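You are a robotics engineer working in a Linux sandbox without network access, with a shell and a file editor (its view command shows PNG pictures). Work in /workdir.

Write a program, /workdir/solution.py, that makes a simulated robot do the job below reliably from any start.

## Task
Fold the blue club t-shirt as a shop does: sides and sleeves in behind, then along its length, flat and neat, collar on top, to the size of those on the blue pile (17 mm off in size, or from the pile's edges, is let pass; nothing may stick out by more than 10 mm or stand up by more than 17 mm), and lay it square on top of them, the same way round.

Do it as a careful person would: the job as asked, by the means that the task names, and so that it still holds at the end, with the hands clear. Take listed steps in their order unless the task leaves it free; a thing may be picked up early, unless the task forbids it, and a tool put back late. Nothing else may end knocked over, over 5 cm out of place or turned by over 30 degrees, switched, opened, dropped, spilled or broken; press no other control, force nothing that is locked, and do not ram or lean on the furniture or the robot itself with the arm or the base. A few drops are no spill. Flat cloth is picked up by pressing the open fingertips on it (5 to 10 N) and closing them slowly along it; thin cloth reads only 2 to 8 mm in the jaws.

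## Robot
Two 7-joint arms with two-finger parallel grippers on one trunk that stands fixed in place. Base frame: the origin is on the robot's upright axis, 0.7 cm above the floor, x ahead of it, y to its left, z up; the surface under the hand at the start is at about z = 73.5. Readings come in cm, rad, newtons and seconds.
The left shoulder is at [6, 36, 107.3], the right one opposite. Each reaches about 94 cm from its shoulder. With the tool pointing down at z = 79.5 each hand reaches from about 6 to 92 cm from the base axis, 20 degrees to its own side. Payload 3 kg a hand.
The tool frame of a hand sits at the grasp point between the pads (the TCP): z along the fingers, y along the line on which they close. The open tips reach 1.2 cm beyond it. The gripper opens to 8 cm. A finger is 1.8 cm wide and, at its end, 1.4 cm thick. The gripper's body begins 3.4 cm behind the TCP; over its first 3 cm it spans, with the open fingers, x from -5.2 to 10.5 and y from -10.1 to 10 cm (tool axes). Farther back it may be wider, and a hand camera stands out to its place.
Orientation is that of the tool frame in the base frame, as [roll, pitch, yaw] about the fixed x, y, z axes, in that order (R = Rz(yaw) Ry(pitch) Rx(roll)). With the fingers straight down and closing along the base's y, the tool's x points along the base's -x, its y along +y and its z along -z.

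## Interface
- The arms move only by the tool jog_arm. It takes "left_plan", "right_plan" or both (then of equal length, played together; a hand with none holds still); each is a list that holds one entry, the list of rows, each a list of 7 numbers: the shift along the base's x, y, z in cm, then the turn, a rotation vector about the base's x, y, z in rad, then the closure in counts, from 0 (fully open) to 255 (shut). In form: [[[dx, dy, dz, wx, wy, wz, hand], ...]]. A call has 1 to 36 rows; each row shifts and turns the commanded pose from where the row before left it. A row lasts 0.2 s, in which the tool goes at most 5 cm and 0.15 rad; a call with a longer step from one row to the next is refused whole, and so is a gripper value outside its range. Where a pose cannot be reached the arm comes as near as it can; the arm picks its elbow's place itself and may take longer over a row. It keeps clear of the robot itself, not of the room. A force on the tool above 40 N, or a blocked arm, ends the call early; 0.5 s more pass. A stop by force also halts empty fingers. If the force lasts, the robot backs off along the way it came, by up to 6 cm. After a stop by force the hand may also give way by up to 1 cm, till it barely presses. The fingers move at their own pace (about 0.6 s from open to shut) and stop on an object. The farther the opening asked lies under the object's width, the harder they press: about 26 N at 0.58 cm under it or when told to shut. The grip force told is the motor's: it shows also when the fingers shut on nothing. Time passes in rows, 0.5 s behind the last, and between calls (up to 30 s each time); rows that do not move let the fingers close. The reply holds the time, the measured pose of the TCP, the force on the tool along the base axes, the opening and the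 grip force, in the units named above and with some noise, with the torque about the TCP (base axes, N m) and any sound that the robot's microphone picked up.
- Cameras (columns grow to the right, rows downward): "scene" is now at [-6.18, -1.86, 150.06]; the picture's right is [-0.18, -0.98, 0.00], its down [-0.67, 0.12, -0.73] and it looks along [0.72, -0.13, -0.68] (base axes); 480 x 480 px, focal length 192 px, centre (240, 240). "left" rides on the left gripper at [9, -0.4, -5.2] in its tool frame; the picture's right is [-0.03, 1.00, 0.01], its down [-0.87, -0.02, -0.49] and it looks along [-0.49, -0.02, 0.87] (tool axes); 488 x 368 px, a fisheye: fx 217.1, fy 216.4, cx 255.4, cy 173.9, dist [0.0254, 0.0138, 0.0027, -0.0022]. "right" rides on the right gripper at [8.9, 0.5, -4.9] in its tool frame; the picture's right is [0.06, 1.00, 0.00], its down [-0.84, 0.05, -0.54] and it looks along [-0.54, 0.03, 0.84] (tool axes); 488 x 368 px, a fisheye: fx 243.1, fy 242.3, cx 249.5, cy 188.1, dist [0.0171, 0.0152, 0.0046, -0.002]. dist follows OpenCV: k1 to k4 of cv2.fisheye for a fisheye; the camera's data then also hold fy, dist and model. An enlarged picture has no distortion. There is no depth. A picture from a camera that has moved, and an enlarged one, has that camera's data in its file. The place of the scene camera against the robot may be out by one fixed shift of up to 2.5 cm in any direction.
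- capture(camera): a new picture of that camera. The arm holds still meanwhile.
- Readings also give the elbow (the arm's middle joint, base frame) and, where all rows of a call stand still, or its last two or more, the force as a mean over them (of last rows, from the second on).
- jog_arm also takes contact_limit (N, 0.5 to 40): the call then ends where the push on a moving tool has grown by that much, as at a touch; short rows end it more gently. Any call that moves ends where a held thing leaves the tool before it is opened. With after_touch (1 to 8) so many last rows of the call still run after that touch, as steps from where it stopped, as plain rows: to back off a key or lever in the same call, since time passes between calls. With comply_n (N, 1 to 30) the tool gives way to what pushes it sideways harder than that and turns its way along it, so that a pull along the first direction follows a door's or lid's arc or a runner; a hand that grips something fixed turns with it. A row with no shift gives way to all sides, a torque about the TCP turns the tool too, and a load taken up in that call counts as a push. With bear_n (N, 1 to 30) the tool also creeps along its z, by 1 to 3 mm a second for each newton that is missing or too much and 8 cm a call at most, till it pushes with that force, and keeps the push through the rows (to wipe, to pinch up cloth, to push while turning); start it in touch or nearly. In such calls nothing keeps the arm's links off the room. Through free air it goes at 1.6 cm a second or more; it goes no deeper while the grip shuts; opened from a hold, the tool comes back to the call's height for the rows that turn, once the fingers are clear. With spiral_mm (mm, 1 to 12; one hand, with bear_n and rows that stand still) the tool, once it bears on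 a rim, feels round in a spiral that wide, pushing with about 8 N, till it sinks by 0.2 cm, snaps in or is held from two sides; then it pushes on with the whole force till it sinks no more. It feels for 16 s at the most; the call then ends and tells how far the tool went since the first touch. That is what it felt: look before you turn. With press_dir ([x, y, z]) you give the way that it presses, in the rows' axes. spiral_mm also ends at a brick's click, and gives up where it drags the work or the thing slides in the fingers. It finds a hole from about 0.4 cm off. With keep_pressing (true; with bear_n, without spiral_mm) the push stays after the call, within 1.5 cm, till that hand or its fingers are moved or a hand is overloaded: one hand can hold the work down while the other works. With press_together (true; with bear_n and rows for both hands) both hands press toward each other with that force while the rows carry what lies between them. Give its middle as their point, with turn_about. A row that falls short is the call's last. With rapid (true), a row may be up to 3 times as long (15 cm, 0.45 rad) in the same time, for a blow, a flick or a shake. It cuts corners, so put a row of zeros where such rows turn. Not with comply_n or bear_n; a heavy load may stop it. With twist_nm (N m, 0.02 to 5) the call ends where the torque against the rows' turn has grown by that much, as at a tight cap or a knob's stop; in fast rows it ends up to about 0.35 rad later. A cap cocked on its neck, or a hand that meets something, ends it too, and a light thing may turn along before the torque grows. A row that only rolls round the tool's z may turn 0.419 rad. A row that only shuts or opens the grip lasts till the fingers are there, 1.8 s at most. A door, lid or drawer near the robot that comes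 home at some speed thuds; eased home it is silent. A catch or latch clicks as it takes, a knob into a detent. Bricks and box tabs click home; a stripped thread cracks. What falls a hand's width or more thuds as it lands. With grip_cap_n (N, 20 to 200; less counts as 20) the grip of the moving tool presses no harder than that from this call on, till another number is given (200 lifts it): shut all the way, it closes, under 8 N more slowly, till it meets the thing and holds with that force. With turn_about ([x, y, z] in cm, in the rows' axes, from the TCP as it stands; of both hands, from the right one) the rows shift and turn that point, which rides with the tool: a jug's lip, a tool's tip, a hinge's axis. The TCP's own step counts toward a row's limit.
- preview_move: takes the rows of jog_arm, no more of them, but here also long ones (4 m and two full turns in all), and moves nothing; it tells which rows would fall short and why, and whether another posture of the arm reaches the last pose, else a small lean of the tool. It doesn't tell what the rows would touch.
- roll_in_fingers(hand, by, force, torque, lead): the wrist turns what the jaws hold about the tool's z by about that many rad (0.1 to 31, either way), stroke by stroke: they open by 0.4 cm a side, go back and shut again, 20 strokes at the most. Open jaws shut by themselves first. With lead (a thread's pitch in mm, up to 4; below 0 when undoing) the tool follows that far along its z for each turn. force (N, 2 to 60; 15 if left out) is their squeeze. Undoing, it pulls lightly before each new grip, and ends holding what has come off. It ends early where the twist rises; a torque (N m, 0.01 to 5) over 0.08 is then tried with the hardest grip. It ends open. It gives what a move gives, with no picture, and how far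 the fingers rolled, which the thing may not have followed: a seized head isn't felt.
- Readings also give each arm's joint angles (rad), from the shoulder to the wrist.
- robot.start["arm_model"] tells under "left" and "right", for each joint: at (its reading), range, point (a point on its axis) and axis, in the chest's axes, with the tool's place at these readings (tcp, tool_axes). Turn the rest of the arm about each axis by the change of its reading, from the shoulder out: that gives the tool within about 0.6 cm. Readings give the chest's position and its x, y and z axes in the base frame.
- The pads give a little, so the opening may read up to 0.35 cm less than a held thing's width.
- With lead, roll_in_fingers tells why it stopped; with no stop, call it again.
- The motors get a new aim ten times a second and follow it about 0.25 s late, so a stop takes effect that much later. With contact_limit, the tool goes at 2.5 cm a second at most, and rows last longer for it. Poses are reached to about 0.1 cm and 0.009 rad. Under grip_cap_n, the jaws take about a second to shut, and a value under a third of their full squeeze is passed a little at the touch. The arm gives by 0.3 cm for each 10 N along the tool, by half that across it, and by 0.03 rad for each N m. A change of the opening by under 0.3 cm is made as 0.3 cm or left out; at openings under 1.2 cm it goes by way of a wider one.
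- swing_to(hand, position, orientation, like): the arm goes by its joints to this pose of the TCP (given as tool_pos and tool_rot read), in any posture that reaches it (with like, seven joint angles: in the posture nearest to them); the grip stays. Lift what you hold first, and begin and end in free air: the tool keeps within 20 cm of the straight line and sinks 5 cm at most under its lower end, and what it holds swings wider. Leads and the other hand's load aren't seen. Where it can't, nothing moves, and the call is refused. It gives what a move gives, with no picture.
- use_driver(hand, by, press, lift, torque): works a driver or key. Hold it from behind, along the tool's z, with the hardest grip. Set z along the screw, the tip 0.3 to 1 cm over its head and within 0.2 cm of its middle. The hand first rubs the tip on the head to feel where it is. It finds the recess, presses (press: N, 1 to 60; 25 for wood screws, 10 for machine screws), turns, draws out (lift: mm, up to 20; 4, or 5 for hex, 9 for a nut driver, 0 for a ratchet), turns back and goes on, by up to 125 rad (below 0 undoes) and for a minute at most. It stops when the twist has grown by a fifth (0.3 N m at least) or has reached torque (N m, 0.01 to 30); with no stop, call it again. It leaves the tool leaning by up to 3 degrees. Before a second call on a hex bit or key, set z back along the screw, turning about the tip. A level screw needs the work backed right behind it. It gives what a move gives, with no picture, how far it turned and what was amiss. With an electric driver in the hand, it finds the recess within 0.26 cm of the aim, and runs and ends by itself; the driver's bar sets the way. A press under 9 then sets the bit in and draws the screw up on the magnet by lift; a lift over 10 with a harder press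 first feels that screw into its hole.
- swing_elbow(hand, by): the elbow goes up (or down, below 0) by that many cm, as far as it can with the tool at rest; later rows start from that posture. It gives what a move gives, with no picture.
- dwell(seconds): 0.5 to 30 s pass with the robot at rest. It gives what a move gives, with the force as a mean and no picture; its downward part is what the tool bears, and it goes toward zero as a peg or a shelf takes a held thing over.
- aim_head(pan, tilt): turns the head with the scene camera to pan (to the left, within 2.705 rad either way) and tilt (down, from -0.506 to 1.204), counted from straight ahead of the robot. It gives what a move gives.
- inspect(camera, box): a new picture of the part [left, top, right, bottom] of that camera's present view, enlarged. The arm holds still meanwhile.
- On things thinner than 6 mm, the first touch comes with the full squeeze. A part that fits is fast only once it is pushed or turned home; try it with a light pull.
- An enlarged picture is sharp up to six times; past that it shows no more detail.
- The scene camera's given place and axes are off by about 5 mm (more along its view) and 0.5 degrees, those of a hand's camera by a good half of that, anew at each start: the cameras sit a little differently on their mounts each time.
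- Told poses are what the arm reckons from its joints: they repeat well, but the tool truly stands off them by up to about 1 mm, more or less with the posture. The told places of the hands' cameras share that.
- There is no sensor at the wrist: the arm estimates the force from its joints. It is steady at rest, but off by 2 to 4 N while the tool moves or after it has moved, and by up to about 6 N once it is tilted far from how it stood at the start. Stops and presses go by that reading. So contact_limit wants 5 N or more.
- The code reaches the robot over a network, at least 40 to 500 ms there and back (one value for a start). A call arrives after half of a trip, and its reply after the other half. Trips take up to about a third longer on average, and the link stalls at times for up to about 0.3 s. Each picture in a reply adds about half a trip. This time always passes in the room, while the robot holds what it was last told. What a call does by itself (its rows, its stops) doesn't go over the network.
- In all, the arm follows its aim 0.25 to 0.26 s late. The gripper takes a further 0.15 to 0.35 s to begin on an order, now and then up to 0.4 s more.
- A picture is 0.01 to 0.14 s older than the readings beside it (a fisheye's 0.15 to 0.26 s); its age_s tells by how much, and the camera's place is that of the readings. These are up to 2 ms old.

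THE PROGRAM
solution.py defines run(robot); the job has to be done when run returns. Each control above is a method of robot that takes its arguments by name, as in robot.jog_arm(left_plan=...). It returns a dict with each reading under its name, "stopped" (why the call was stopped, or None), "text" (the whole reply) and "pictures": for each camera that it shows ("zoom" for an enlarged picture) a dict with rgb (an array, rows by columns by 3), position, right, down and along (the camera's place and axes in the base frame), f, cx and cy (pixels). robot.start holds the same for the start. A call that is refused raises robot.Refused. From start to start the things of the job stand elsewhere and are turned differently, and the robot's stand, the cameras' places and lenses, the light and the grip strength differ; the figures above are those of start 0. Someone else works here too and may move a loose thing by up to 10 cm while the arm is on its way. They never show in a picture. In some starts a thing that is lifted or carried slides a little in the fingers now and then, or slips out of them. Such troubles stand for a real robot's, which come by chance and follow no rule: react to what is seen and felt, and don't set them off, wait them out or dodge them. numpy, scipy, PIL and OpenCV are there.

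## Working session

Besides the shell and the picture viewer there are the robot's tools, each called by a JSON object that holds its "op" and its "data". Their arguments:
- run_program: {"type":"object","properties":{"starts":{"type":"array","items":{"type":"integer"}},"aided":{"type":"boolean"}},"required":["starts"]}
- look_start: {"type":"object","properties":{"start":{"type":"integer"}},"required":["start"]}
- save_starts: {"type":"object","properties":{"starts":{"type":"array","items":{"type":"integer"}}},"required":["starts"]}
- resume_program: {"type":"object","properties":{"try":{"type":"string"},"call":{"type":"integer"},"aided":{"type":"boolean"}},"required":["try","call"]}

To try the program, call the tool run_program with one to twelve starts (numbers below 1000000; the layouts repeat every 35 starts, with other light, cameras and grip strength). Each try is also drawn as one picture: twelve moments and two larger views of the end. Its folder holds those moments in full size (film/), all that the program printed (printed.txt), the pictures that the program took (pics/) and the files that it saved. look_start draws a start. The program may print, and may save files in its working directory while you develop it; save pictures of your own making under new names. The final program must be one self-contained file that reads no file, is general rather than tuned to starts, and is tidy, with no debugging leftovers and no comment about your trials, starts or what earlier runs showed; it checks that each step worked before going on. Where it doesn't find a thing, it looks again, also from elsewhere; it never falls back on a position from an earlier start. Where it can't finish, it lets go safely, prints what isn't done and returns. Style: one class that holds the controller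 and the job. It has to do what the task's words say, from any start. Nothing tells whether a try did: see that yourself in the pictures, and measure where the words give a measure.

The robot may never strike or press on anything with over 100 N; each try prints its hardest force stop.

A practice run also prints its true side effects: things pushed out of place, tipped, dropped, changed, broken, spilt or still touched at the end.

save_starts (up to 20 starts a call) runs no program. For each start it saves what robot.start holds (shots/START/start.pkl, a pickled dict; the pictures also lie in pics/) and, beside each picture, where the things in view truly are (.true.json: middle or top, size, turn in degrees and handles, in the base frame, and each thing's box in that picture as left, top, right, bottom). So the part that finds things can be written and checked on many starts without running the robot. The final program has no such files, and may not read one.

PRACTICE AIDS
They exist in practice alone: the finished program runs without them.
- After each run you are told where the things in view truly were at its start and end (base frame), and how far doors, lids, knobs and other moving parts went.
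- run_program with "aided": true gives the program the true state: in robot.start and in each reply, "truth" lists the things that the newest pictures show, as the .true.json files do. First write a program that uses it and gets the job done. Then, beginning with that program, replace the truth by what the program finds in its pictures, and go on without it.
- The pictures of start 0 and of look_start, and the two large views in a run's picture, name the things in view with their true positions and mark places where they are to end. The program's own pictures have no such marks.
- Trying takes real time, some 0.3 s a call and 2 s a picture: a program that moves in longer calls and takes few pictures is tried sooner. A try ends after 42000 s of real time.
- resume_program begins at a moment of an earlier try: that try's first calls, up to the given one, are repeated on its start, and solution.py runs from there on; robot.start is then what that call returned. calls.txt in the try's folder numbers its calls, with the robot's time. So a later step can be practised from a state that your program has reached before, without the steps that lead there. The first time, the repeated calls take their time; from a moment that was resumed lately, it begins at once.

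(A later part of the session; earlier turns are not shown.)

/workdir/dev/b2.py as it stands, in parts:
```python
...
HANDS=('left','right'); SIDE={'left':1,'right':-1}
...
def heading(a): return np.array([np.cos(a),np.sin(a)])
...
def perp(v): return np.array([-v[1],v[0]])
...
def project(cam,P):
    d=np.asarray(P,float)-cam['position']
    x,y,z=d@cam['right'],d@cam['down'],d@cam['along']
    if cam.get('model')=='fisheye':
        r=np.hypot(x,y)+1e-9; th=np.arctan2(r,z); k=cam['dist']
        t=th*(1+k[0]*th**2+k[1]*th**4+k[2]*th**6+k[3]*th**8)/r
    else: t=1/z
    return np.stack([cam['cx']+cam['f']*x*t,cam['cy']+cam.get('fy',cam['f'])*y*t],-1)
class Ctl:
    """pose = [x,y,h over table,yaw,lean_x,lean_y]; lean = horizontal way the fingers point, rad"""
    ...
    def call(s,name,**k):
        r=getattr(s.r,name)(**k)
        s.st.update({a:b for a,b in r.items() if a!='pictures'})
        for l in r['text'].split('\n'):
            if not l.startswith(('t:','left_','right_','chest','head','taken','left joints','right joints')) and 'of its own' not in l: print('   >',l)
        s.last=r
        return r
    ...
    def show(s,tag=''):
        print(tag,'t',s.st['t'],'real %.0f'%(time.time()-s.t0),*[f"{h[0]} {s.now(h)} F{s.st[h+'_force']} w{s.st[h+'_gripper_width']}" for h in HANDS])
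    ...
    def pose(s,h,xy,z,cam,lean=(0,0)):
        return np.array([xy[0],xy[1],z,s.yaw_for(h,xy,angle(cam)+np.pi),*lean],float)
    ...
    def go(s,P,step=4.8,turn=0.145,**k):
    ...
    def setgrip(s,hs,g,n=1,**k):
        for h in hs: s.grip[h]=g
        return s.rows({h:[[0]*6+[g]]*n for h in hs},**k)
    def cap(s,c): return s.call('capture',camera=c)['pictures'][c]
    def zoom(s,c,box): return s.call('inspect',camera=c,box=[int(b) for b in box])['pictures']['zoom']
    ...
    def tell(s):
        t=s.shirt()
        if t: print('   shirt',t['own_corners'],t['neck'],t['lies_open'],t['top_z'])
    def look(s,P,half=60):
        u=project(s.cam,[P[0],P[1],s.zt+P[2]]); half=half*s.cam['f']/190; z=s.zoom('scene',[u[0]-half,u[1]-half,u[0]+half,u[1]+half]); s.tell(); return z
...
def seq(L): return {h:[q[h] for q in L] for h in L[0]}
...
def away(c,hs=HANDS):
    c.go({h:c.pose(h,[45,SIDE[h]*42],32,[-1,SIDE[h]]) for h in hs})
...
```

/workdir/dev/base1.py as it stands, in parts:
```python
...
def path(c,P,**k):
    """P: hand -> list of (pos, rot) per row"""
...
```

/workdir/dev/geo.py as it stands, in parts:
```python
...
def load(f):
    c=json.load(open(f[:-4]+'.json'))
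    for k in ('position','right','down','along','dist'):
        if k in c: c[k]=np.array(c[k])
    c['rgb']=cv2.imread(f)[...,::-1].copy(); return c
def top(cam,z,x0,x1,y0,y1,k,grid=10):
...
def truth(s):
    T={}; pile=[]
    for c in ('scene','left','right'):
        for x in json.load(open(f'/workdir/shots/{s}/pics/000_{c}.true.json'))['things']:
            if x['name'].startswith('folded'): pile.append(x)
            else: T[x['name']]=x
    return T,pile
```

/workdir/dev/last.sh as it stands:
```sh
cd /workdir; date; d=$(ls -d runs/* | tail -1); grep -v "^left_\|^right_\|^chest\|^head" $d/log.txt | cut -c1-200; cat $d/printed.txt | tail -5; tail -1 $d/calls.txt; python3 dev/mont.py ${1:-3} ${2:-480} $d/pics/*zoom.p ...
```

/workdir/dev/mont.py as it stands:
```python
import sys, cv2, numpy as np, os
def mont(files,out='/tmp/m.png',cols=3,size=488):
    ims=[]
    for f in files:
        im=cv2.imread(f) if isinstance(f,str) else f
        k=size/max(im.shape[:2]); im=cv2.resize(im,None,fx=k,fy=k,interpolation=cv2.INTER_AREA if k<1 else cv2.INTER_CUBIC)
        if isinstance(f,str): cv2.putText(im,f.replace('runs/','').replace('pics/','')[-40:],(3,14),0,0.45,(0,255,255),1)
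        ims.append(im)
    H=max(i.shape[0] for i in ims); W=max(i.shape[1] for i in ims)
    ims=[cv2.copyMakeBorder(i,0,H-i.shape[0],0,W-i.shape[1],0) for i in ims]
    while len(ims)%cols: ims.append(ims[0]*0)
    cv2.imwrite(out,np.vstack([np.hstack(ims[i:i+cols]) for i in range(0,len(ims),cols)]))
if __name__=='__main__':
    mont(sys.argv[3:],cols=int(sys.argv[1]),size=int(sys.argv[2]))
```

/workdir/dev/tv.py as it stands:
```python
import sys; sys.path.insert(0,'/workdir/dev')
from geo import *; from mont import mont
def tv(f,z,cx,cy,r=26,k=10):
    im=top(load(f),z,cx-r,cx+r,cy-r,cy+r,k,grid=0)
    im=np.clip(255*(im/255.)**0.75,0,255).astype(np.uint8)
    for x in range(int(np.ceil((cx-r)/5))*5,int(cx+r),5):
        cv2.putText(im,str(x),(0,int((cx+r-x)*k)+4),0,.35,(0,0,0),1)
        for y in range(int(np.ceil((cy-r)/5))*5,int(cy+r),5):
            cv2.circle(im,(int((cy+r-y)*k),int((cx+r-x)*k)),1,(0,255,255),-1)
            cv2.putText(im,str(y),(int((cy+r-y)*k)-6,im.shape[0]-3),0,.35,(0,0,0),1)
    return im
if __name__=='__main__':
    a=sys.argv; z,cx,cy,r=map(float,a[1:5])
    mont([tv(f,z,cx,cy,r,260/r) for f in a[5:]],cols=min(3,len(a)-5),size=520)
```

```bash
cd /workdir && sh dev/last.sh 3
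```

```text
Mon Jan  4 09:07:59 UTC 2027
 t 99.9 real 0 l [45.02 41.95 31.98 -0.79  0.   -0.  ] F[1.3, 0.1, -2.7] w3.3 r [ 45.01 -42.03  32.01   0.79   0.     0.  ] F[-1.8, 0.5, 1.6] w3.28
bear t 109.6 real 12 l [65.03 25.44  1.49 -1.57  0.   -0.  ] F[-2.6, -0.8, 8.1] w2.82 r [36.94 23.15  1.55  4.72  0.    0.  ] F[-2.3, -1.4, 5.2] w2.86
shut t 110.8 real 19 l [65.14 25.42  1.44 -1.57  0.   -0.  ] F[-0.3, 0.0, 8.5] w0.24 r [36.94 23.12  1.56  4.72  0.    0.  ] F[-0.8, 1.0, 3.7] w0.22
flipped t 114.2 real 42 l [68.86  4.75  2.11 -1.57 -0.    0.6 ] F[-1.3, 2.1, 5.5] w0.22 r [36.21 12.31  2.09  4.72 -0.    0.6 ] F[-2.0, 1.8, 7.4] w0.22
   shirt [[35.5, -6.1, 75.9], [36.5, 11.2, 77.6], [68.0, 4.9, 77.3], [68.2, -12.3, 75.4]] [77.8, 9.2, 74.7] 0.65 78.4
bear t 133.3 real 93 l [35.95 -5.58  1.45 -0.    0.01  0.  ] F[-0.3, 1.7, 6.8] w2.84 r [ 68.25 -12.     1.58   3.14   0.     0.  ] F[-3.4, 0.1, 2.6] w2.84
shut t 138.9 real 148 l [35.95 -5.56  1.46  0.01  0.01 -0.  ] F[1.1, 2.0, 6.4] w0.33 r [ 68.27 -12.02   1.58   3.14   0.     0.01] F[-2.1, 1.4, 2.5] w0.33
flipped t 142.2 real 190 l [35.96  4.73  2.25  0.   -0.   -0.29] F[1.4, 0.2, -2.2] w0.33 r [69.02 12.22  2.63  3.14  0.18 -0.16] F[-1.7, -2.2, 3.3] w0.33
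   shirt [[35.6, 6.6, 77.1], [36.4, 9.6, 77.8], [67.7, 5.2, 76.3], [69.2, 12.0, 77.3]] [77.7, 8.3, 74.7] 0.44 77.8
72 149.7 s inspect
```

View /tmp/m.png

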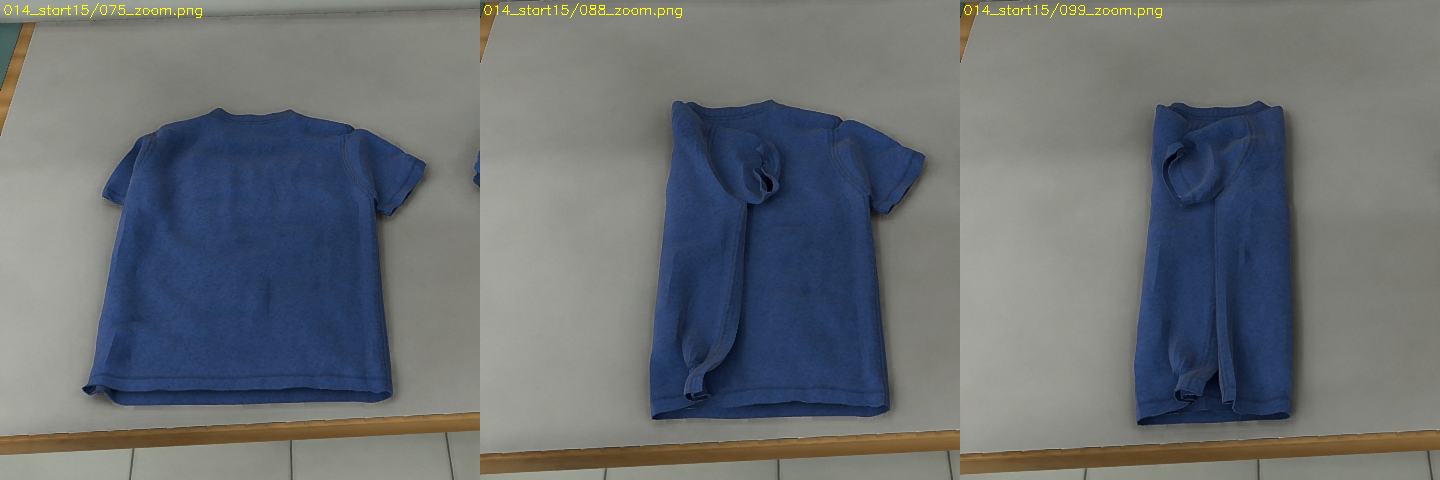

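```bash
cd /workdir
ls runs/*/pics/*zoom.json | head -3; python3 - <<'EOF'
import sys; sys.path.insert(0,'dev')
from tv import *
mont([tv('runs/014_start15/pics/099_zoom.png',75.2,57,8,25,10.4),tv('shots/15/pics/000_right.png',78.3,69,-31,25,10.4),tv('shots/15/pics/000_scene.png',78.3,69,-31,25,10.4)],cols=3,size=520)
EOF
```

```text
runs/003_start0/pics/003_zoom.json
runs/003_start0/pics/006_zoom.json
runs/003_start0/pics/010_zoom.json
```

View /tmp/m.png

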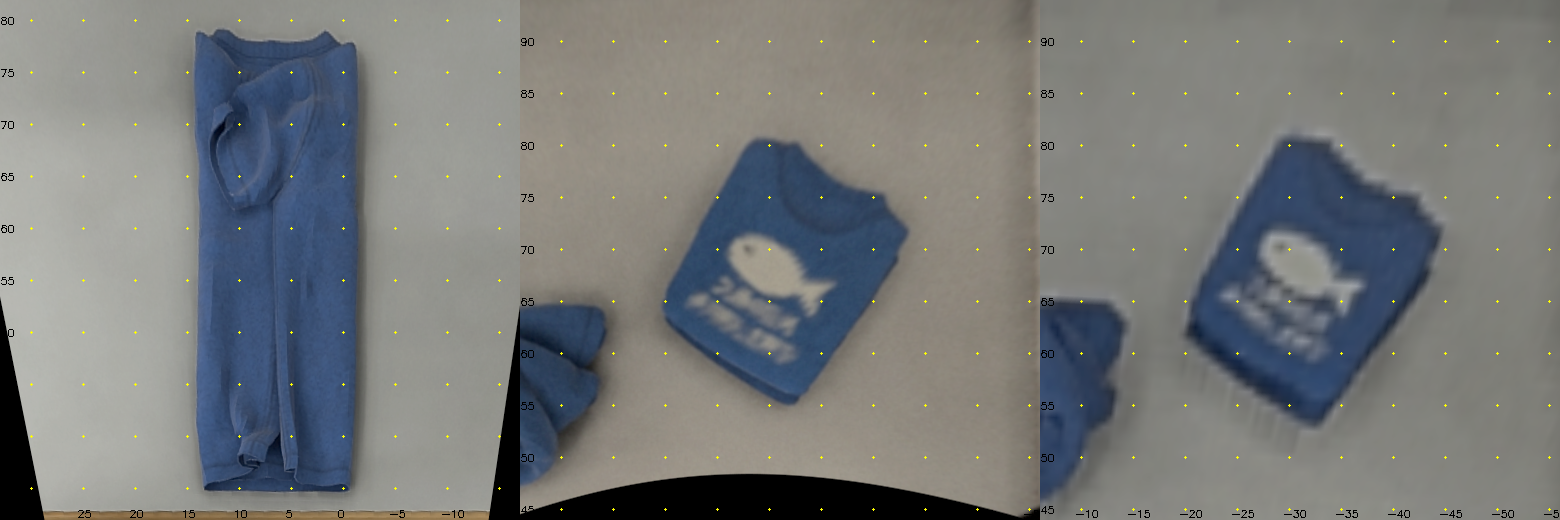

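```bash
cd /workdir
cat dev/b2.py > solution.py; cat >> solution.py <<'EOF'
def run(robot):
    c=Ctl(robot,74.5); c.show()
    yc=7.7
    def P(x,z,lean=0,w=5.3,v=0.3): return {h:c.pose(h,[x,yc+SIDE[h]*w],z,[0,SIDE[h]],(lean,-SIDE[h]*v)) for h in HANDS}
    for h in HANDS: c.grip[h]=140
    c.go(seq([P(35.9,12,w=12),P(35.9,5)])); c.go(seq([P(35.9,2.2)]),step=1.5)
    c.setgrip(HANDS,140,n=2,bear_n=6); c.show('bear'); c.setgrip(HANDS,255); c.show('shut')
    x0,x1=35.9,73.8; r=(x1-x0)/2
    L=[P(x0+r*(1-np.cos(t)),1.7+2.3*t/np.pi+0.75*r*np.sin(t),-0.25*t/np.pi) for t in np.linspace(0,np.pi,9)[1:]]
    c.go(seq(L[:4]),step=4); c.look([57,8,5],50)
    c.go(seq(L[4:]),step=4); c.show('over')
    c.setgrip(HANDS,140)
    c.go(seq([P(x1+1.5,9,-0.25),P(x1-3,16,w=14)])); away(c); c.look([66,8,0],30)
EOF
```

```text
(no output)
```

{"op": "resume_program", "data": {"try": "014_start15", "call": 72, "aided": true}}

```text
start 15: the program ran to its end; ended at 170 s after 12 calls; force stops 0; side effects: none; picture: runs/015_start15/film.png
truly, at the start (base frame, cm): blue club t-shirt middle [57.1, -1.8, 77.1], its own corners (two of the hem, then the upper outer ends) [[58.8, -2.7, 74.6], [56.4, 3.5, 74.6], [54.8, 7.4, 75.0], [62.4, -10.1, 74.6]], the middle of its top edge [59.0, 9.6, 74.6], 24% lying open; folded club t-shirt middle [69.3, -31.5, 77.5]; folded club t-shirt middle [68.5, -31.7, 75.5]; pink leader spool middle [54.3, 46.6, 76.4], turned -91.0 degrees; green cleaner bottle middle [68.9, 49.1, 79.1], turned -149.0 degrees; blue washer tub middle [37.7, 45.9, 76.5], turned -68.0 degrees; red spare spool middle [47.4, 52.8, 76.4], turned -111.0 degrees; white swab tube middle [63.7, 56.0, 78.1], turned -60.0 degrees
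truly, at the end (base frame, cm): blue club t-shirt middle [65.5, 7.7, 76.0], its own corners (two of the hem, then the upper outer ends) [[75.3, 7.1, 77.0], [75.3, 7.9, 75.7], [66.9, 5.1, 75.9], [68.3, 12.3, 76.8]], the middle of its top edge [77.1, 8.3, 74.7], 23% lying open; blue washer tub middle [37.7, 45.9, 76.5], turned -68.0 degrees; pink leader spool middle [54.3, 46.6, 76.4], turned -91.0 degrees; red spare spool middle [47.4, 52.8, 76.4], turned -111.0 degrees; purple wax stick middle [53.3, 59.2, 77.3], turned -140.0 degrees; yellow grease jar middle [45.2, 61.2, 76.5], turned -84.0 degrees; orange bearing carton middle [36.7, 61.5, 76.6], turned -36.0 degrees; white swab tube middle [63.7, 56.0, 78.1], turned -60.0 degrees; green cleaner bottle middle [68.9, 49.1, 79.1], turned -149.0 degrees; amber oil dropper middle [57.9, 63.4, 78.7], turned -143.0 degrees; folded club t-shirt middle [69.3, -31.5, 77.5]; folded club t-shirt middle [68.5, -31.7, 75.5]
```

```bash
cd /workdir && sh dev/last.sh 3
```

```text
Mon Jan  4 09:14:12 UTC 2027
 t 149.7 real 1 l [44.94 42.   31.97 -0.79  0.    0.  ] F[0.5, 0.4, -1.7] w2.84 r [ 45.08 -41.9   32.03   0.79   0.    -0.  ] F[-1.9, 1.3, -0.2] w2.82
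bear t 155.2 real 15 l [35.9  12.92  1.83 -1.57  0.   -0.3 ] F[0.0, 1.4, 2.2] w3.63 r [36.01  2.46  2.07  1.57  0.    0.3 ] F[-2.9, -0.7, 2.9] w3.63
shut t 156.6 real 25 l [35.89 12.91  1.83 -1.57  0.   -0.3 ] F[1.3, 0.1, 1.3] w0.24 r [36.01  2.44  2.09  1.57  0.    0.3 ] F[-2.8, -1.3, 3.0] w0.22
   shirt [[52.7, 7.6, 91.1], [53.5, 7.9, 91.3], [66.9, 5.1, 76.3], [68.1, 12.1, 77.3]] [77.1, 8.3, 74.7] 0.28 91.5
over t 162.7 real 72 l [73.82 13.1   4.08 -1.58 -0.25 -0.3 ] F[0.5, -0.3, -1.5] w0.24 r [73.81  2.39  3.9   1.57 -0.18  0.33] F[-2.7, -0.3, -0.8] w0.22
   shirt [[75.3, 7.1, 77.0], [75.3, 7.9, 75.7], [66.9, 5.1, 75.9], [68.3, 12.3, 76.8]] [77.1, 8.3, 74.7] 0.23 78.3
84 169.9 s inspect
```

View /tmp/m.png

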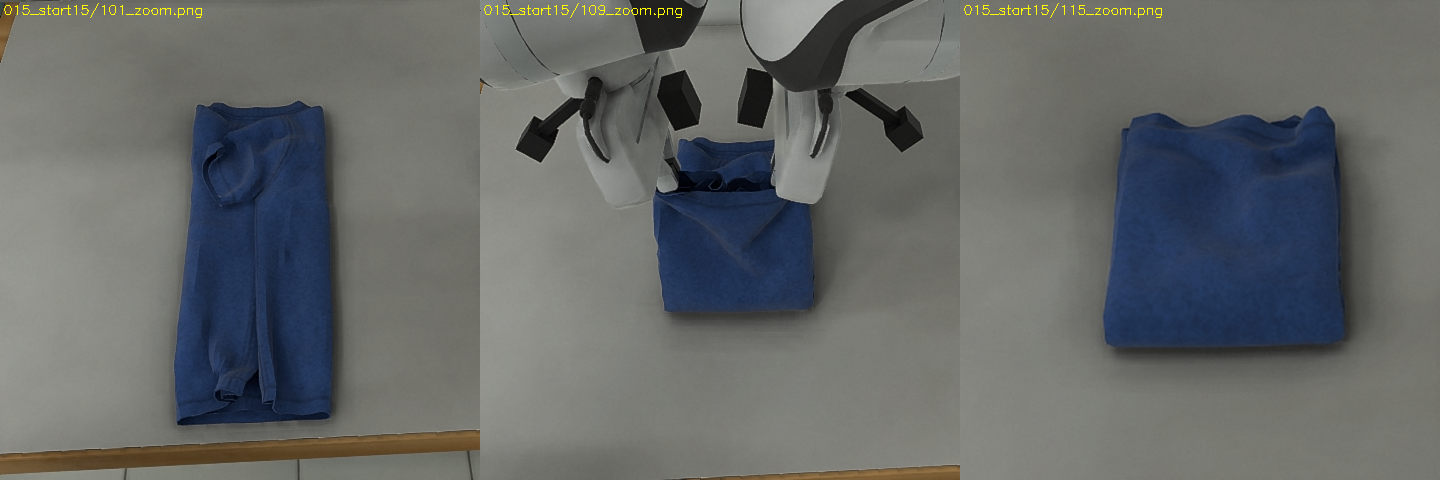

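```bash
cd /workdir
python3 dev/tv.py 76 66 8 15 runs/015_start15/pics/115_zoom.png; cp /tmp/m.png /tmp/a.png
cat dev/b2.py > solution.py; cat >> solution.py <<'EOF'
def run(robot):
    c=Ctl(robot,74.5); c.show(); h='right'
    P=lambda x,z,lean=0.22: c.pose(h,[x,7.7],z,[0,-1],(lean,0))
    c.grip[h]=70
    c.go({h:[P(56.7,14),P(56.7,5)]}); c.go({h:P(56.7,2.6)},step=1.5)
    c.setgrip([h],70,n=3,bear_n=8); c.show('bear'); c.zoom(h,[150,130,370,350]); c.setgrip([h],255); c.show('shut'); c.zoom(h,[150,130,370,350])
    c.go({h:[P(60,12,0),P(68,24,0),P(66,31,0)]},step=4); c.show('up'); c.look([66,8,20],40)
    th=np.radians(-30); d=heading(th); f=np.array([60,-26.7]); yaw=np.pi/2+th-np.pi
    Q=lambda a,z,lean=0: np.array([*(f+d*a),z,yaw,*(d*lean)])
    c.go({h:[Q(24,31)]}); c.show('over'); c.look([*(f+24*d),20],40)
    c.go({h:[Q(23.5,26),Q(17,23),Q(8,15),Q(3,9.5,0.2),Q(0.7,6.4,0.4)]},step=3); c.show('laid'); c.look([*(f+11*d),5],30)
    c.setgrip([h],100)
    c.go({h:[Q(-1.5,11,0.4),Q(-3,20)]}); away(c,[h]); c.look([*(f+11*d),5],30)
EOF
```

```text
(no output)
```

{"op": "resume_program", "data": {"try": "015_start15", "call": 84, "aided": true}}

```text
start 15: the program ran to its end; ended at 199 s after 17 calls; force stops 0; side effects: none; picture: runs/016_start15/film.png
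truly, at the start (base frame, cm): blue club t-shirt middle [57.1, -1.8, 77.1], its own corners (two of the hem, then the upper outer ends) [[58.8, -2.7, 74.6], [56.4, 3.5, 74.6], [54.8, 7.4, 75.0], [62.4, -10.1, 74.6]], the middle of its top edge [59.0, 9.6, 74.6], 24% lying open; folded club t-shirt middle [69.3, -31.5, 77.5]; folded club t-shirt middle [68.5, -31.7, 75.5]; pink leader spool middle [54.3, 46.6, 76.4], turned -91.0 degrees; green cleaner bottle middle [68.9, 49.1, 79.1], turned -149.0 degrees; blue washer tub middle [37.7, 45.9, 76.5], turned -68.0 degrees; red spare spool middle [47.4, 52.8, 76.4], turned -111.0 degrees; white swab tube middle [63.7, 56.0, 78.1], turned -60.0 degrees
truly, at the end (base frame, cm): blue club t-shirt middle [68.2, -31.4, 80.1], its own corners (two of the hem, then the upper outer ends) [[74.4, -33.7, 79.0], [73.3, -34.7, 78.9], [74.2, -30.3, 80.9], [69.2, -37.9, 79.0]], the middle of its top edge [79.0, -39.3, 78.2], 25% lying open; blue washer tub middle [37.7, 45.9, 76.5], turned -68.0 degrees; pink leader spool middle [54.3, 46.6, 76.4], turned -91.0 degrees; red spare spool middle [47.4, 52.8, 76.4], turned -111.0 degrees; purple wax stick middle [53.3, 59.2, 77.3], turned -140.0 degrees; yellow grease jar middle [45.2, 61.2, 76.5], turned -84.0 degrees; orange bearing carton middle [36.7, 61.5, 76.6], turned -36.0 degrees; white swab tube middle [63.7, 56.0, 78.1], turned -60.0 degrees; green cleaner bottle middle [68.9, 49.1, 79.1], turned -149.0 degrees; amber oil dropper middle [57.9, 63.4, 78.7], turned -143.0 degrees; folded club t-shirt middle [69.3, -31.4, 77.4]; folded club t-shirt middle [68.5, -31.7, 75.4]
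```

```bash
cd /workdir && sh dev/last.sh 4 400
```

```text
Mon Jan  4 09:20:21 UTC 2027
 t 169.9 real 0 l [45.05 42.09 32.07 -0.79  0.    0.  ] F[0.2, -2.2, -2.7] w3.63 r [ 45.08 -42.03  32.09   0.79  -0.     0.  ] F[-2.7, -0.7, 1.3] w3.61
bear t 176.0 real 19 l [45.1  42.04 32.   -0.79  0.    0.  ] F[0.7, 1.3, -2.1] w3.63 r [56.86  7.68  2.23  1.57  0.22  0.  ] F[-1.1, 1.2, 2.7] w5.81
shut t 177.5 real 37 l [45.09 42.04 32.01 -0.79  0.    0.  ] F[0.7, 1.4, -1.9] w3.63 r [56.82  7.7   2.42  1.58  0.22  0.  ] F[-1.5, 0.3, 6.1] w0.73
up t 180.2 real 66 l [45.08 42.04 32.01 -0.79  0.    0.  ] F[0.3, -0.3, -1.0] w3.63 r [66.    7.67 30.78  1.57  0.   -0.01] F[-0.7, -1.7, 1.0] w0.73
   shirt [[70.4, 6.0, 87.1], [69.4, 7.1, 86.9], [67.2, 3.8, 91.8], [68.9, 12.0, 91.6]] [66.5, 8.0, 81.8] 0.09 106.4
over t 186.9 real 147 l [45.09 42.04 32.01 -0.79  0.    0.  ] F[-0.4, -0.6, -2.2] w3.63 r [ 80.79 -38.6   31.04  -2.09  -0.    -0.  ] F[-2.8, 1.9, 1.5] w0.66
   shirt [[79.6, -35.8, 86.6], [79.8, -37.7, 86.7], [83.2, -34.9, 91.7], [77.3, -41.8, 90.9]] [82.7, -40.5, 82.0] 0.09 106.5
laid t 190.8 real 207 l [45.08 42.06 32.   -0.79  0.    0.  ] F[1.3, -0.4, -2.6] w3.63 r [ 60.6  -27.13   6.47  -2.1    0.34  -0.2 ] F[-2.3, 1.0, 2.8] w0.66
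   shirt [[74.1, -33.6, 79.2], [73.0, -34.5, 79.0], [73.7, -30.1, 80.9], [68.9, -37.7, 79.1]] [78.7, -39.2, 78.5] 0.24 82.7
   shirt [[74.4, -33.7, 79.0], [73.3, -34.7, 78.9], [74.2, -30.3, 80.9], [69.2, -37.9, 79.0]] [79.0, -39.3, 78.2] 0.25 82.5
101 199.2 s inspect
```

View /tmp/m.png

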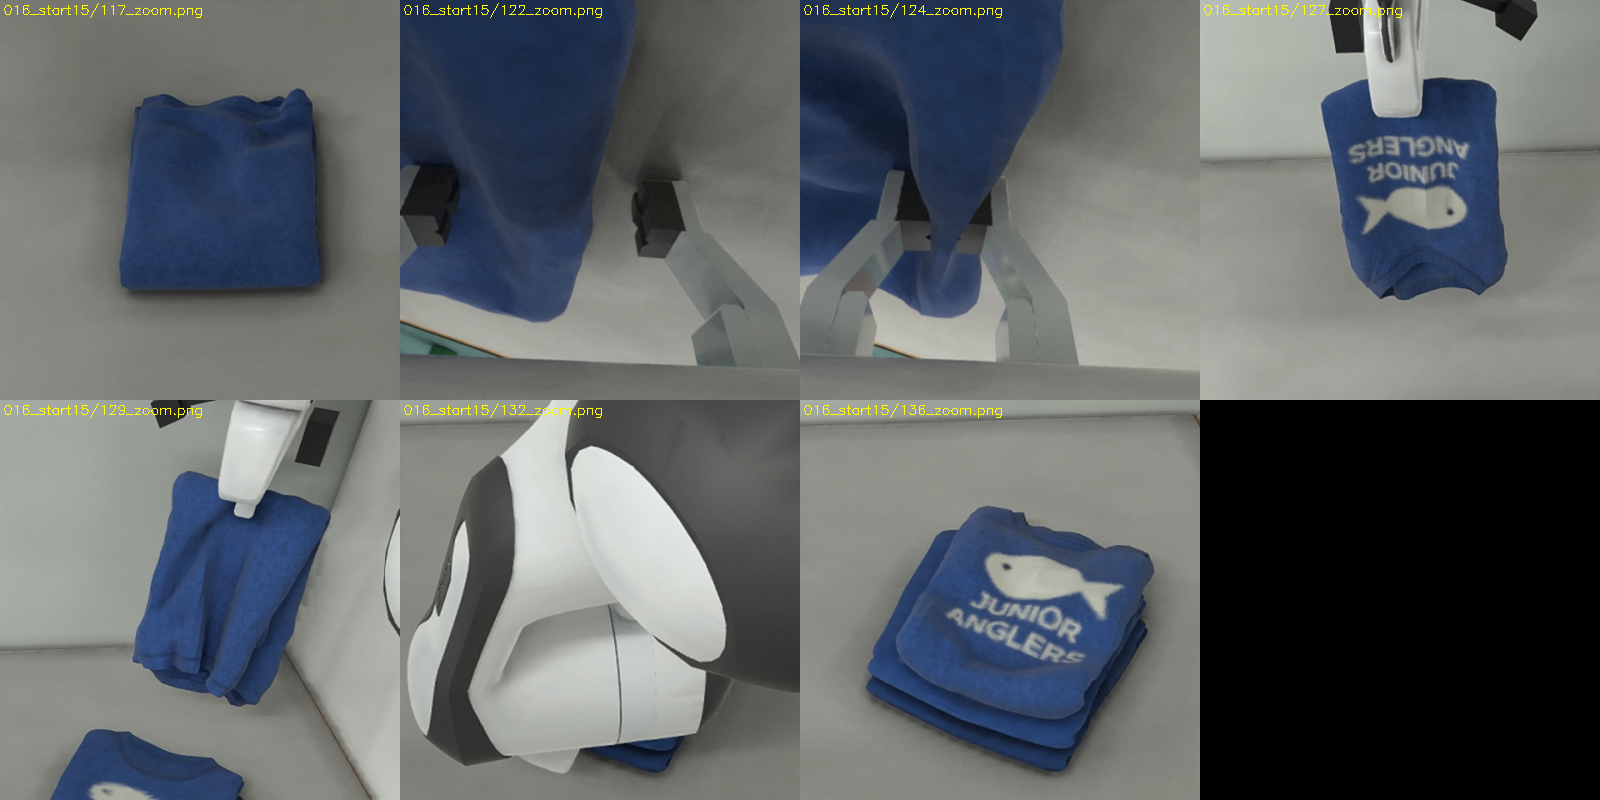

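```bash
cd /workdir
ls runs/005_start0/pics/*.png; sed -n '/^def run/,$p' runs/005_start0/solution.py; python3 dev/mont.py 6 270 $(for s in 0 1 4 5 6 8 13 14 15 16 24 28; do ls runs/005_start$s/pics/*zoom.png | sed -n '3p'; done) $(for s in 0 1 4 5 6 8 13 14 15 16 24 28; do ls runs/005_start$s/pics/*zoom.png | tail -1; done)
```

```text
runs/005_start0/pics/000_left.png
runs/005_start0/pics/000_right.png
runs/005_start0/pics/000_scene.png
runs/005_start0/pics/008_zoom.png
runs/005_start0/pics/010_zoom.png
runs/005_start0/pics/017_zoom.png
runs/005_start0/pics/019_zoom.png
runs/005_start0/pics/024_zoom.png
def run(robot):
    c=Ctl(robot); c.cam=robot.start['pictures']['scene']; k=startno(robot)
    sh=c.shirt(); ce=np.array(sh['centre']); oc=np.array(sh['own_corners']); zt=oc[0,2]-0.1
    n=[1,3,8][k%3]
    d=unit((oc[3]-ce)[:2]); p=oc[3,:2]-d*0.3
    c.move({'left':([45,35,105],down(-np.pi/2)),'right':([*p,zt+15],outward(d))},step=4.8,turn=0.145)
    pinch(c,'right',p,outward(d),zt,n)
    x,y=ce[0],ce[1]+8
    c.move({'right':([x,y+8,zt+48],down(np.pi/2))},step=4); c.show('up')
    look(c,[x,y+8,zt+25])
    c.move({'right':([x,y-22,zt+6],None)},step=4); c.show('laid')
    look(c,[x,y,zt],60)
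    oc=np.array(c.shirt()['own_corners']); ce=np.array(c.shirt()['centre'])
    d=unit((oc[2]-ce)[:2]); p=oc[2,:2]-d*1.0
    pinch(c,'left',p,outward(d),zt,n)
    c.move({'left':([x+10,y+16,zt+38],down(-np.pi/2)),'right':([x+10,y-16,zt+38],down(np.pi/2))},step=4); c.show('both')
    look(c,[x+10,y,zt+20])
    c.move({'left':([x+10,y+23,zt+38],None),'right':([x+10,y-23,zt+38],None)},step=0.4,contact_limit=5); c.show('taut')
    look(c,[x+10,y,zt+20])
    c.move({h:(c.pos(h)+[-22,-s*0.8,-35],None) for h,s in (('left',1),('right',-1))},step=4); c.show('down')
    c.setgrip(HANDS,130,n=1,hold=0)
    c.move({'left':([40,40,110],None),'right':([40,-40,110],None)},step=4.8); c.show('away')
    look(c,[x,y,zt],60)
```

View /tmp/m.png

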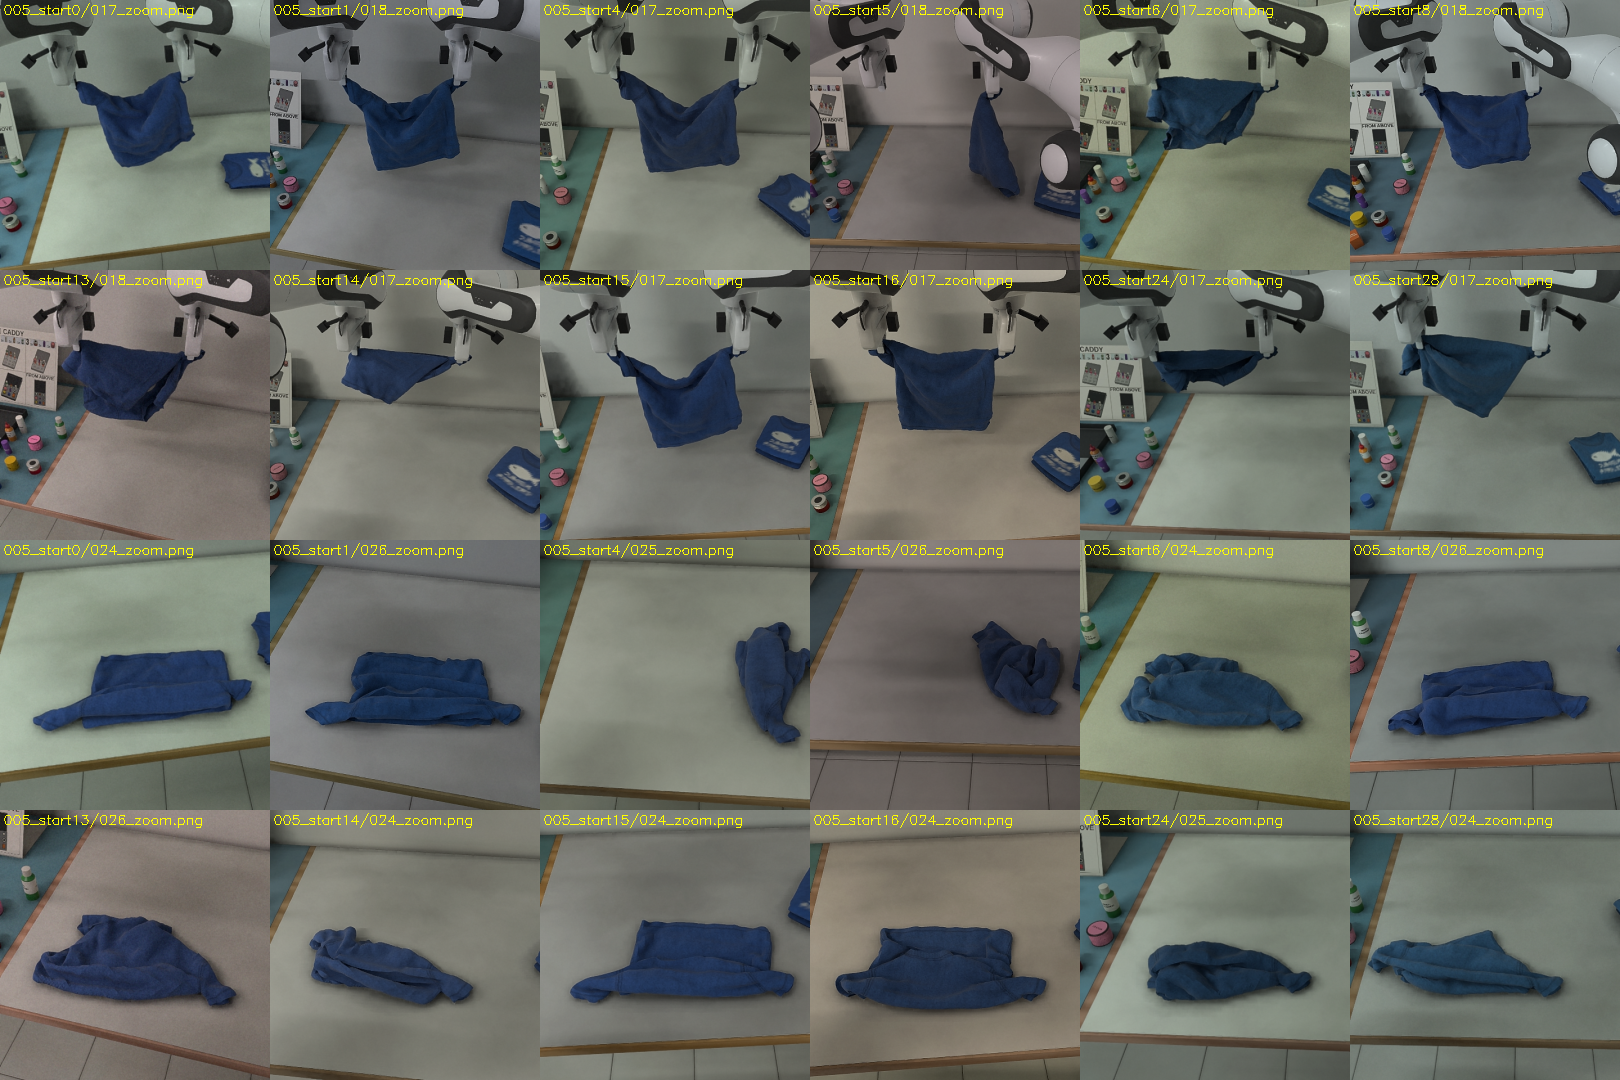

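```bash
cd /workdir && head -c 1500 runs/005_start0/printed.txt; ls runs/005_start0; python3 - <<'EOF'
import sys,glob,re; sys.path.insert(0,'dev')
from tv import *
ims=[];hs=[]
for s in [0,1,4,5,6,8,13,14,15,16,24,28]:
    fs=sorted(glob.glob(f'runs/005_start{s}/pics/*zoom.png'))
    import os
    f=f'runs/005_start{s}/log.txt'
    txt=open(f if os.path.exists(f) else f'runs/005_start{s}/printed.txt').read()
    oc=[np.array(eval(m)) for m in re.findall(r'(\[\[.*?\]\])',txt)]
    T,_=truth(s); ce=T['blue club t-shirt']['centre']; zt=T['blue club t-shirt']['own_corners'][0][2]
    cx,cy=ce[0],ce[1]+10; k=7
    im=top(load(fs[1]),zt+.5,cx-17,cx+17,cy-19,cy+30,k,grid=0); im=(255*(im/255.)**.7).astype(np.uint8)
    for i,p in enumerate(oc[1]): cv2.putText(im,'HhSs'[i],(int((cy+30-p[1])*k)-4,int((cx+17-p[0])*k)+4),0,.45,(0,255,255),1)
    cv2.putText(im,str(s),(3,14),0,.5,(0,0,255),1); ims.append(im)
    c=load(fs[0]); im=c['rgb'][...,::-1].copy()
    for i,p in enumerate(oc[0]): u=project(c,p); cv2.putText(im,'HhSs'[i],(int(u[0])-4,int(u[1])+4),0,.6,(0,255,255),2)
    hs.append(cv2.resize(im[60:420,170:310],(114,293)))
A=np.vstack([np.hstack(ims[i:i+4]) for i in (0,4,8)]); B=np.hstack(hs); B=cv2.resize(B,(A.shape[1],B.shape[0]))
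cv2.imwrite('/tmp/m.png',np.vstack([B,A]))
EOF
```

```text
calls.txt
film
film.png
log.txt
pics
printed.txt
solution.py
```

View /tmp/m.png

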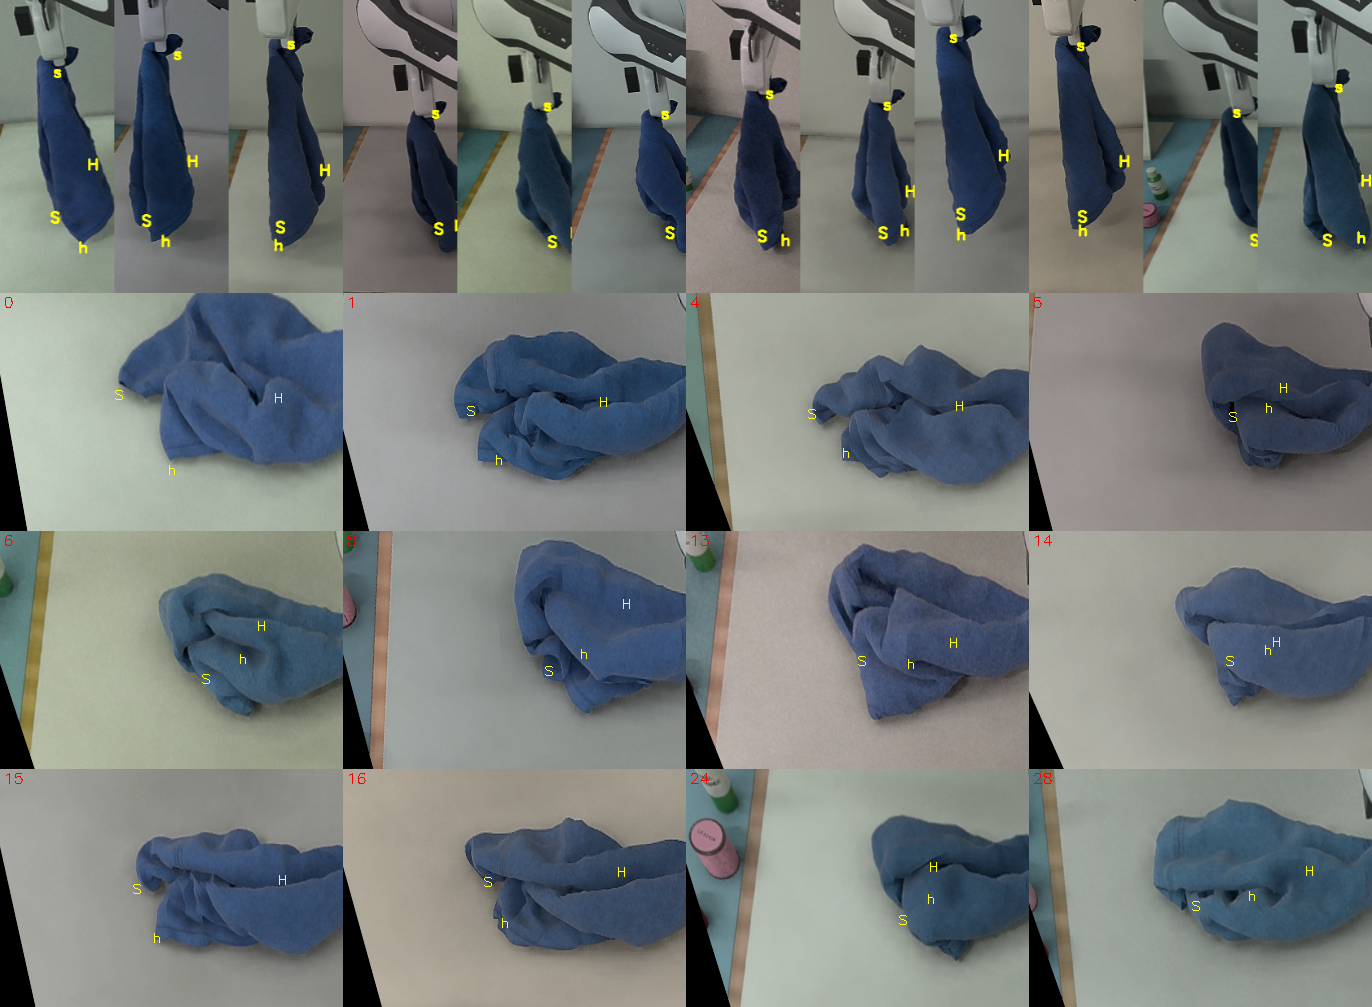

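```bash
cd /workdir
cat dev/b2.py > solution.py; cat >> solution.py <<'EOF'
def run(robot):
    c=Ctl(robot,74.5); c.show(); h='right'
    th=np.radians(-30); d=heading(th); n=perp(d); f=np.array([60,-26.7])
    def side():
        p=f+11*d+n*19
        c.go({'left':[c.pose('left',p,20,n,-n*0.7),c.pose('left',p,6,-n,-n*1.1)][:0]+[c.pose('left',p+n*4,15,-n,-n*1.2),c.pose('left',p+n*4,6,-n,-n*1.5)]}); c.call('dwell',seconds=0.5)
        q=c.cap('left'); u=project(q,[*(f+11*d),80]); c.zoom('left',[u[0]-120,u[1]-120,u[0]+120,u[1]+120]); c.tell()
    c.go({h:c.pose(h,f+11*d-n*14,14,-n)}); c.go({h:c.pose(h,f+11*d-n*14,4,-n,n*0.45)}); c.setgrip([h],0); c.cap(h); c.tell()
    c.go({h:c.pose(h,f+11*d-n*14,14,-n)})
    for a in (2,7,12,16):
        c.go({h:[c.pose(h,f+a*d,z,-d) for z in (11,9)]}); c.go({h:c.pose(h,f+a*d,6.3,-d)},step=1); c.show('pat'); c.go({h:c.pose(h,f+a*d,11,-d)}); c.cap(h); c.tell()
    c.go({h:c.pose(h,f+11*d-n*14,14,-n)}); c.go({h:c.pose(h,f+11*d-n*14,4,-n,n*0.45)}); c.call('dwell',seconds=0.5); c.cap(h); c.tell()
    c.go({h:c.pose(h,f+11*d-n*14,14,-n)}); away(c,[h]); c.look([*(f+11*d),5],30)
EOF
```

```text
(no output)
```

{"op": "resume_program", "data": {"try": "016_start15", "call": 101, "aided": true}}

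```text
start 15: the program ran to its end; ended at 227 s after 29 calls; force stops 0; side effects: club tee is still touched; picture: runs/017_start15/film.png
truly, at the start (base frame, cm): blue club t-shirt middle [57.1, -1.8, 77.1], its own corners (two of the hem, then the upper outer ends) [[58.8, -2.7, 74.6], [56.4, 3.5, 74.6], [54.8, 7.4, 75.0], [62.4, -10.1, 74.6]], the middle of its top edge [59.0, 9.6, 74.6], 24% lying open; folded club t-shirt middle [69.3, -31.5, 77.5]; folded club t-shirt middle [68.5, -31.7, 75.5]; pink leader spool middle [54.3, 46.6, 76.4], turned -91.0 degrees; green cleaner bottle middle [68.9, 49.1, 79.1], turned -149.0 degrees; blue washer tub middle [37.7, 45.9, 76.5], turned -68.0 degrees; red spare spool middle [47.4, 52.8, 76.4], turned -111.0 degrees; white swab tube middle [63.7, 56.0, 78.1], turned -60.0 degrees
truly, at the end (base frame, cm): blue club t-shirt middle [67.9, -31.3, 79.5], its own corners (two of the hem, then the upper outer ends) [[74.4, -33.7, 78.7], [73.3, -34.8, 78.7], [73.6, -30.3, 79.9], [68.9, -37.8, 78.2]], the middle of its top edge [78.9, -39.1, 78.5], 25% lying open; folded club t-shirt middle [69.2, -31.4, 77.3]; folded club t-shirt middle [68.5, -31.7, 75.4]; blue washer tub middle [37.7, 45.9, 76.5], turned -68.0 degrees; pink leader spool middle [54.3, 46.6, 76.4], turned -91.0 degrees; red spare spool middle [47.4, 52.8, 76.4], turned -111.0 degrees; purple wax stick middle [53.3, 59.2, 77.3], turned -140.0 degrees; yellow grease jar middle [45.2, 61.2, 76.5], turned -84.0 degrees; orange bearing carton middle [36.7, 61.5, 76.6], turned -36.0 degrees; white swab tube middle [63.7, 56.0, 78.1], turned -60.0 degrees; green cleaner bottle middle [68.9, 49.1, 79.1], turned -149.0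 degrees; amber oil dropper middle [57.9, 63.4, 78.7], turned -143.0 degrees
```

```bash
cd /workdir && sh dev/last.sh 4 400 | cut -c1-20,85-220; python3 dev/mont.py 4 400 $(ls runs/017_start15/pics/*.png | grep -v scene | tail -7)
```

```text
Mon Jan  4 09:29:06 
 t 199.2 real 1 l [4[ 45.01 -42.01  31.96   0.78   0.    -0.  ] F[-2.5, 0.0, 2.5] w4.88
   > the right forea
   > hardest press o
   > stops so far: 1
   > stopped in row e); the commanded pose is now the measured one
   > hardest press o
   > stops so far: 1
   shirt [[74.4, -339, 79.0]] [79.0, -39.3, 78.2] 0.25 82.5
   > hardest press o
   > stops so far: 1
   > hardest press o
   > stops so far: 1
   > hardest press o
   > stops so far: 1
pat t 209.6 real 26  r [ 61.74 -27.74   6.28  -0.52  -0.    -0.  ] F[-1.7, -0.2, 2.7] w7.99
   > hardest press o
   > stops so far: 1
   shirt [[74.4, -339, 79.0]] [79.0, -39.3, 78.2] 0.26 82.5
   > hardest press o
   > stops so far: 1
   > hardest press o
   > stops so far: 1
pat t 213.0 real 52 r [ 66.07 -30.22   6.36  -0.53   0.     0.  ] F[-2.5, -0.2, 2.4] w7.99
   > hardest press o
   > stops so far: 1
   shirt [[74.4, -339, 78.9]] [78.8, -39.2, 78.5] 0.25 82.3
   > hardest press o
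   > stops so far: 1
   > hardest press o
   > stops so far: 1
pat t 216.6 real 81 r [ 70.39 -32.68   6.38  -0.53   0.     0.01] F[-2.2, -0.2, 6.0] w7.99
   > hardest press o
   > stops so far: 1
   shirt [[74.5, -338, 78.2]] [78.8, -39.3, 78.5] 0.26 81.6
   > hardest press o
   > stops so far: 1
   > the right forea
   > hardest press o
   > stops so far: 2
   > stopped in row he measured one
pat t 219.9 real 1003 r [ 73.84 -34.64   6.68  -0.52   0.     0.  ] F[-1.1, -0.1, 0.3] w7.99
   > the right forea
   > hardest press o
   > stops so far: 3
   > stopped in row he measured one
   shirt [[74.4, -338, 78.1]] [78.8, -39.3, 78.4] 0.26 81.5
   > the right forea
   > hardest press o
   > stops so far: 4
   > stopped in row he measured one
   > the right forea
   > hardest press o
   > stops so far: 5
   > stopped in row e); the commanded pose is now the measured one
   > hardest press o
   > stops so far: 5
   shirt [[74.4, -337, 78.1]] [78.9, -39.1, 78.4] 0.26 81.7
   > the right forea
   > hardest press o
   > stops so far: 6
   > stopped in row e); the commanded pose is now the measured one
   > the right forea
   > hardest press o
   > stops so far: 7
   > stopped in row he measured one
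   shirt [[74.4, -338, 78.2]] [78.9, -39.1, 78.5] 0.25 81.8
130 226.7 s inspect
```

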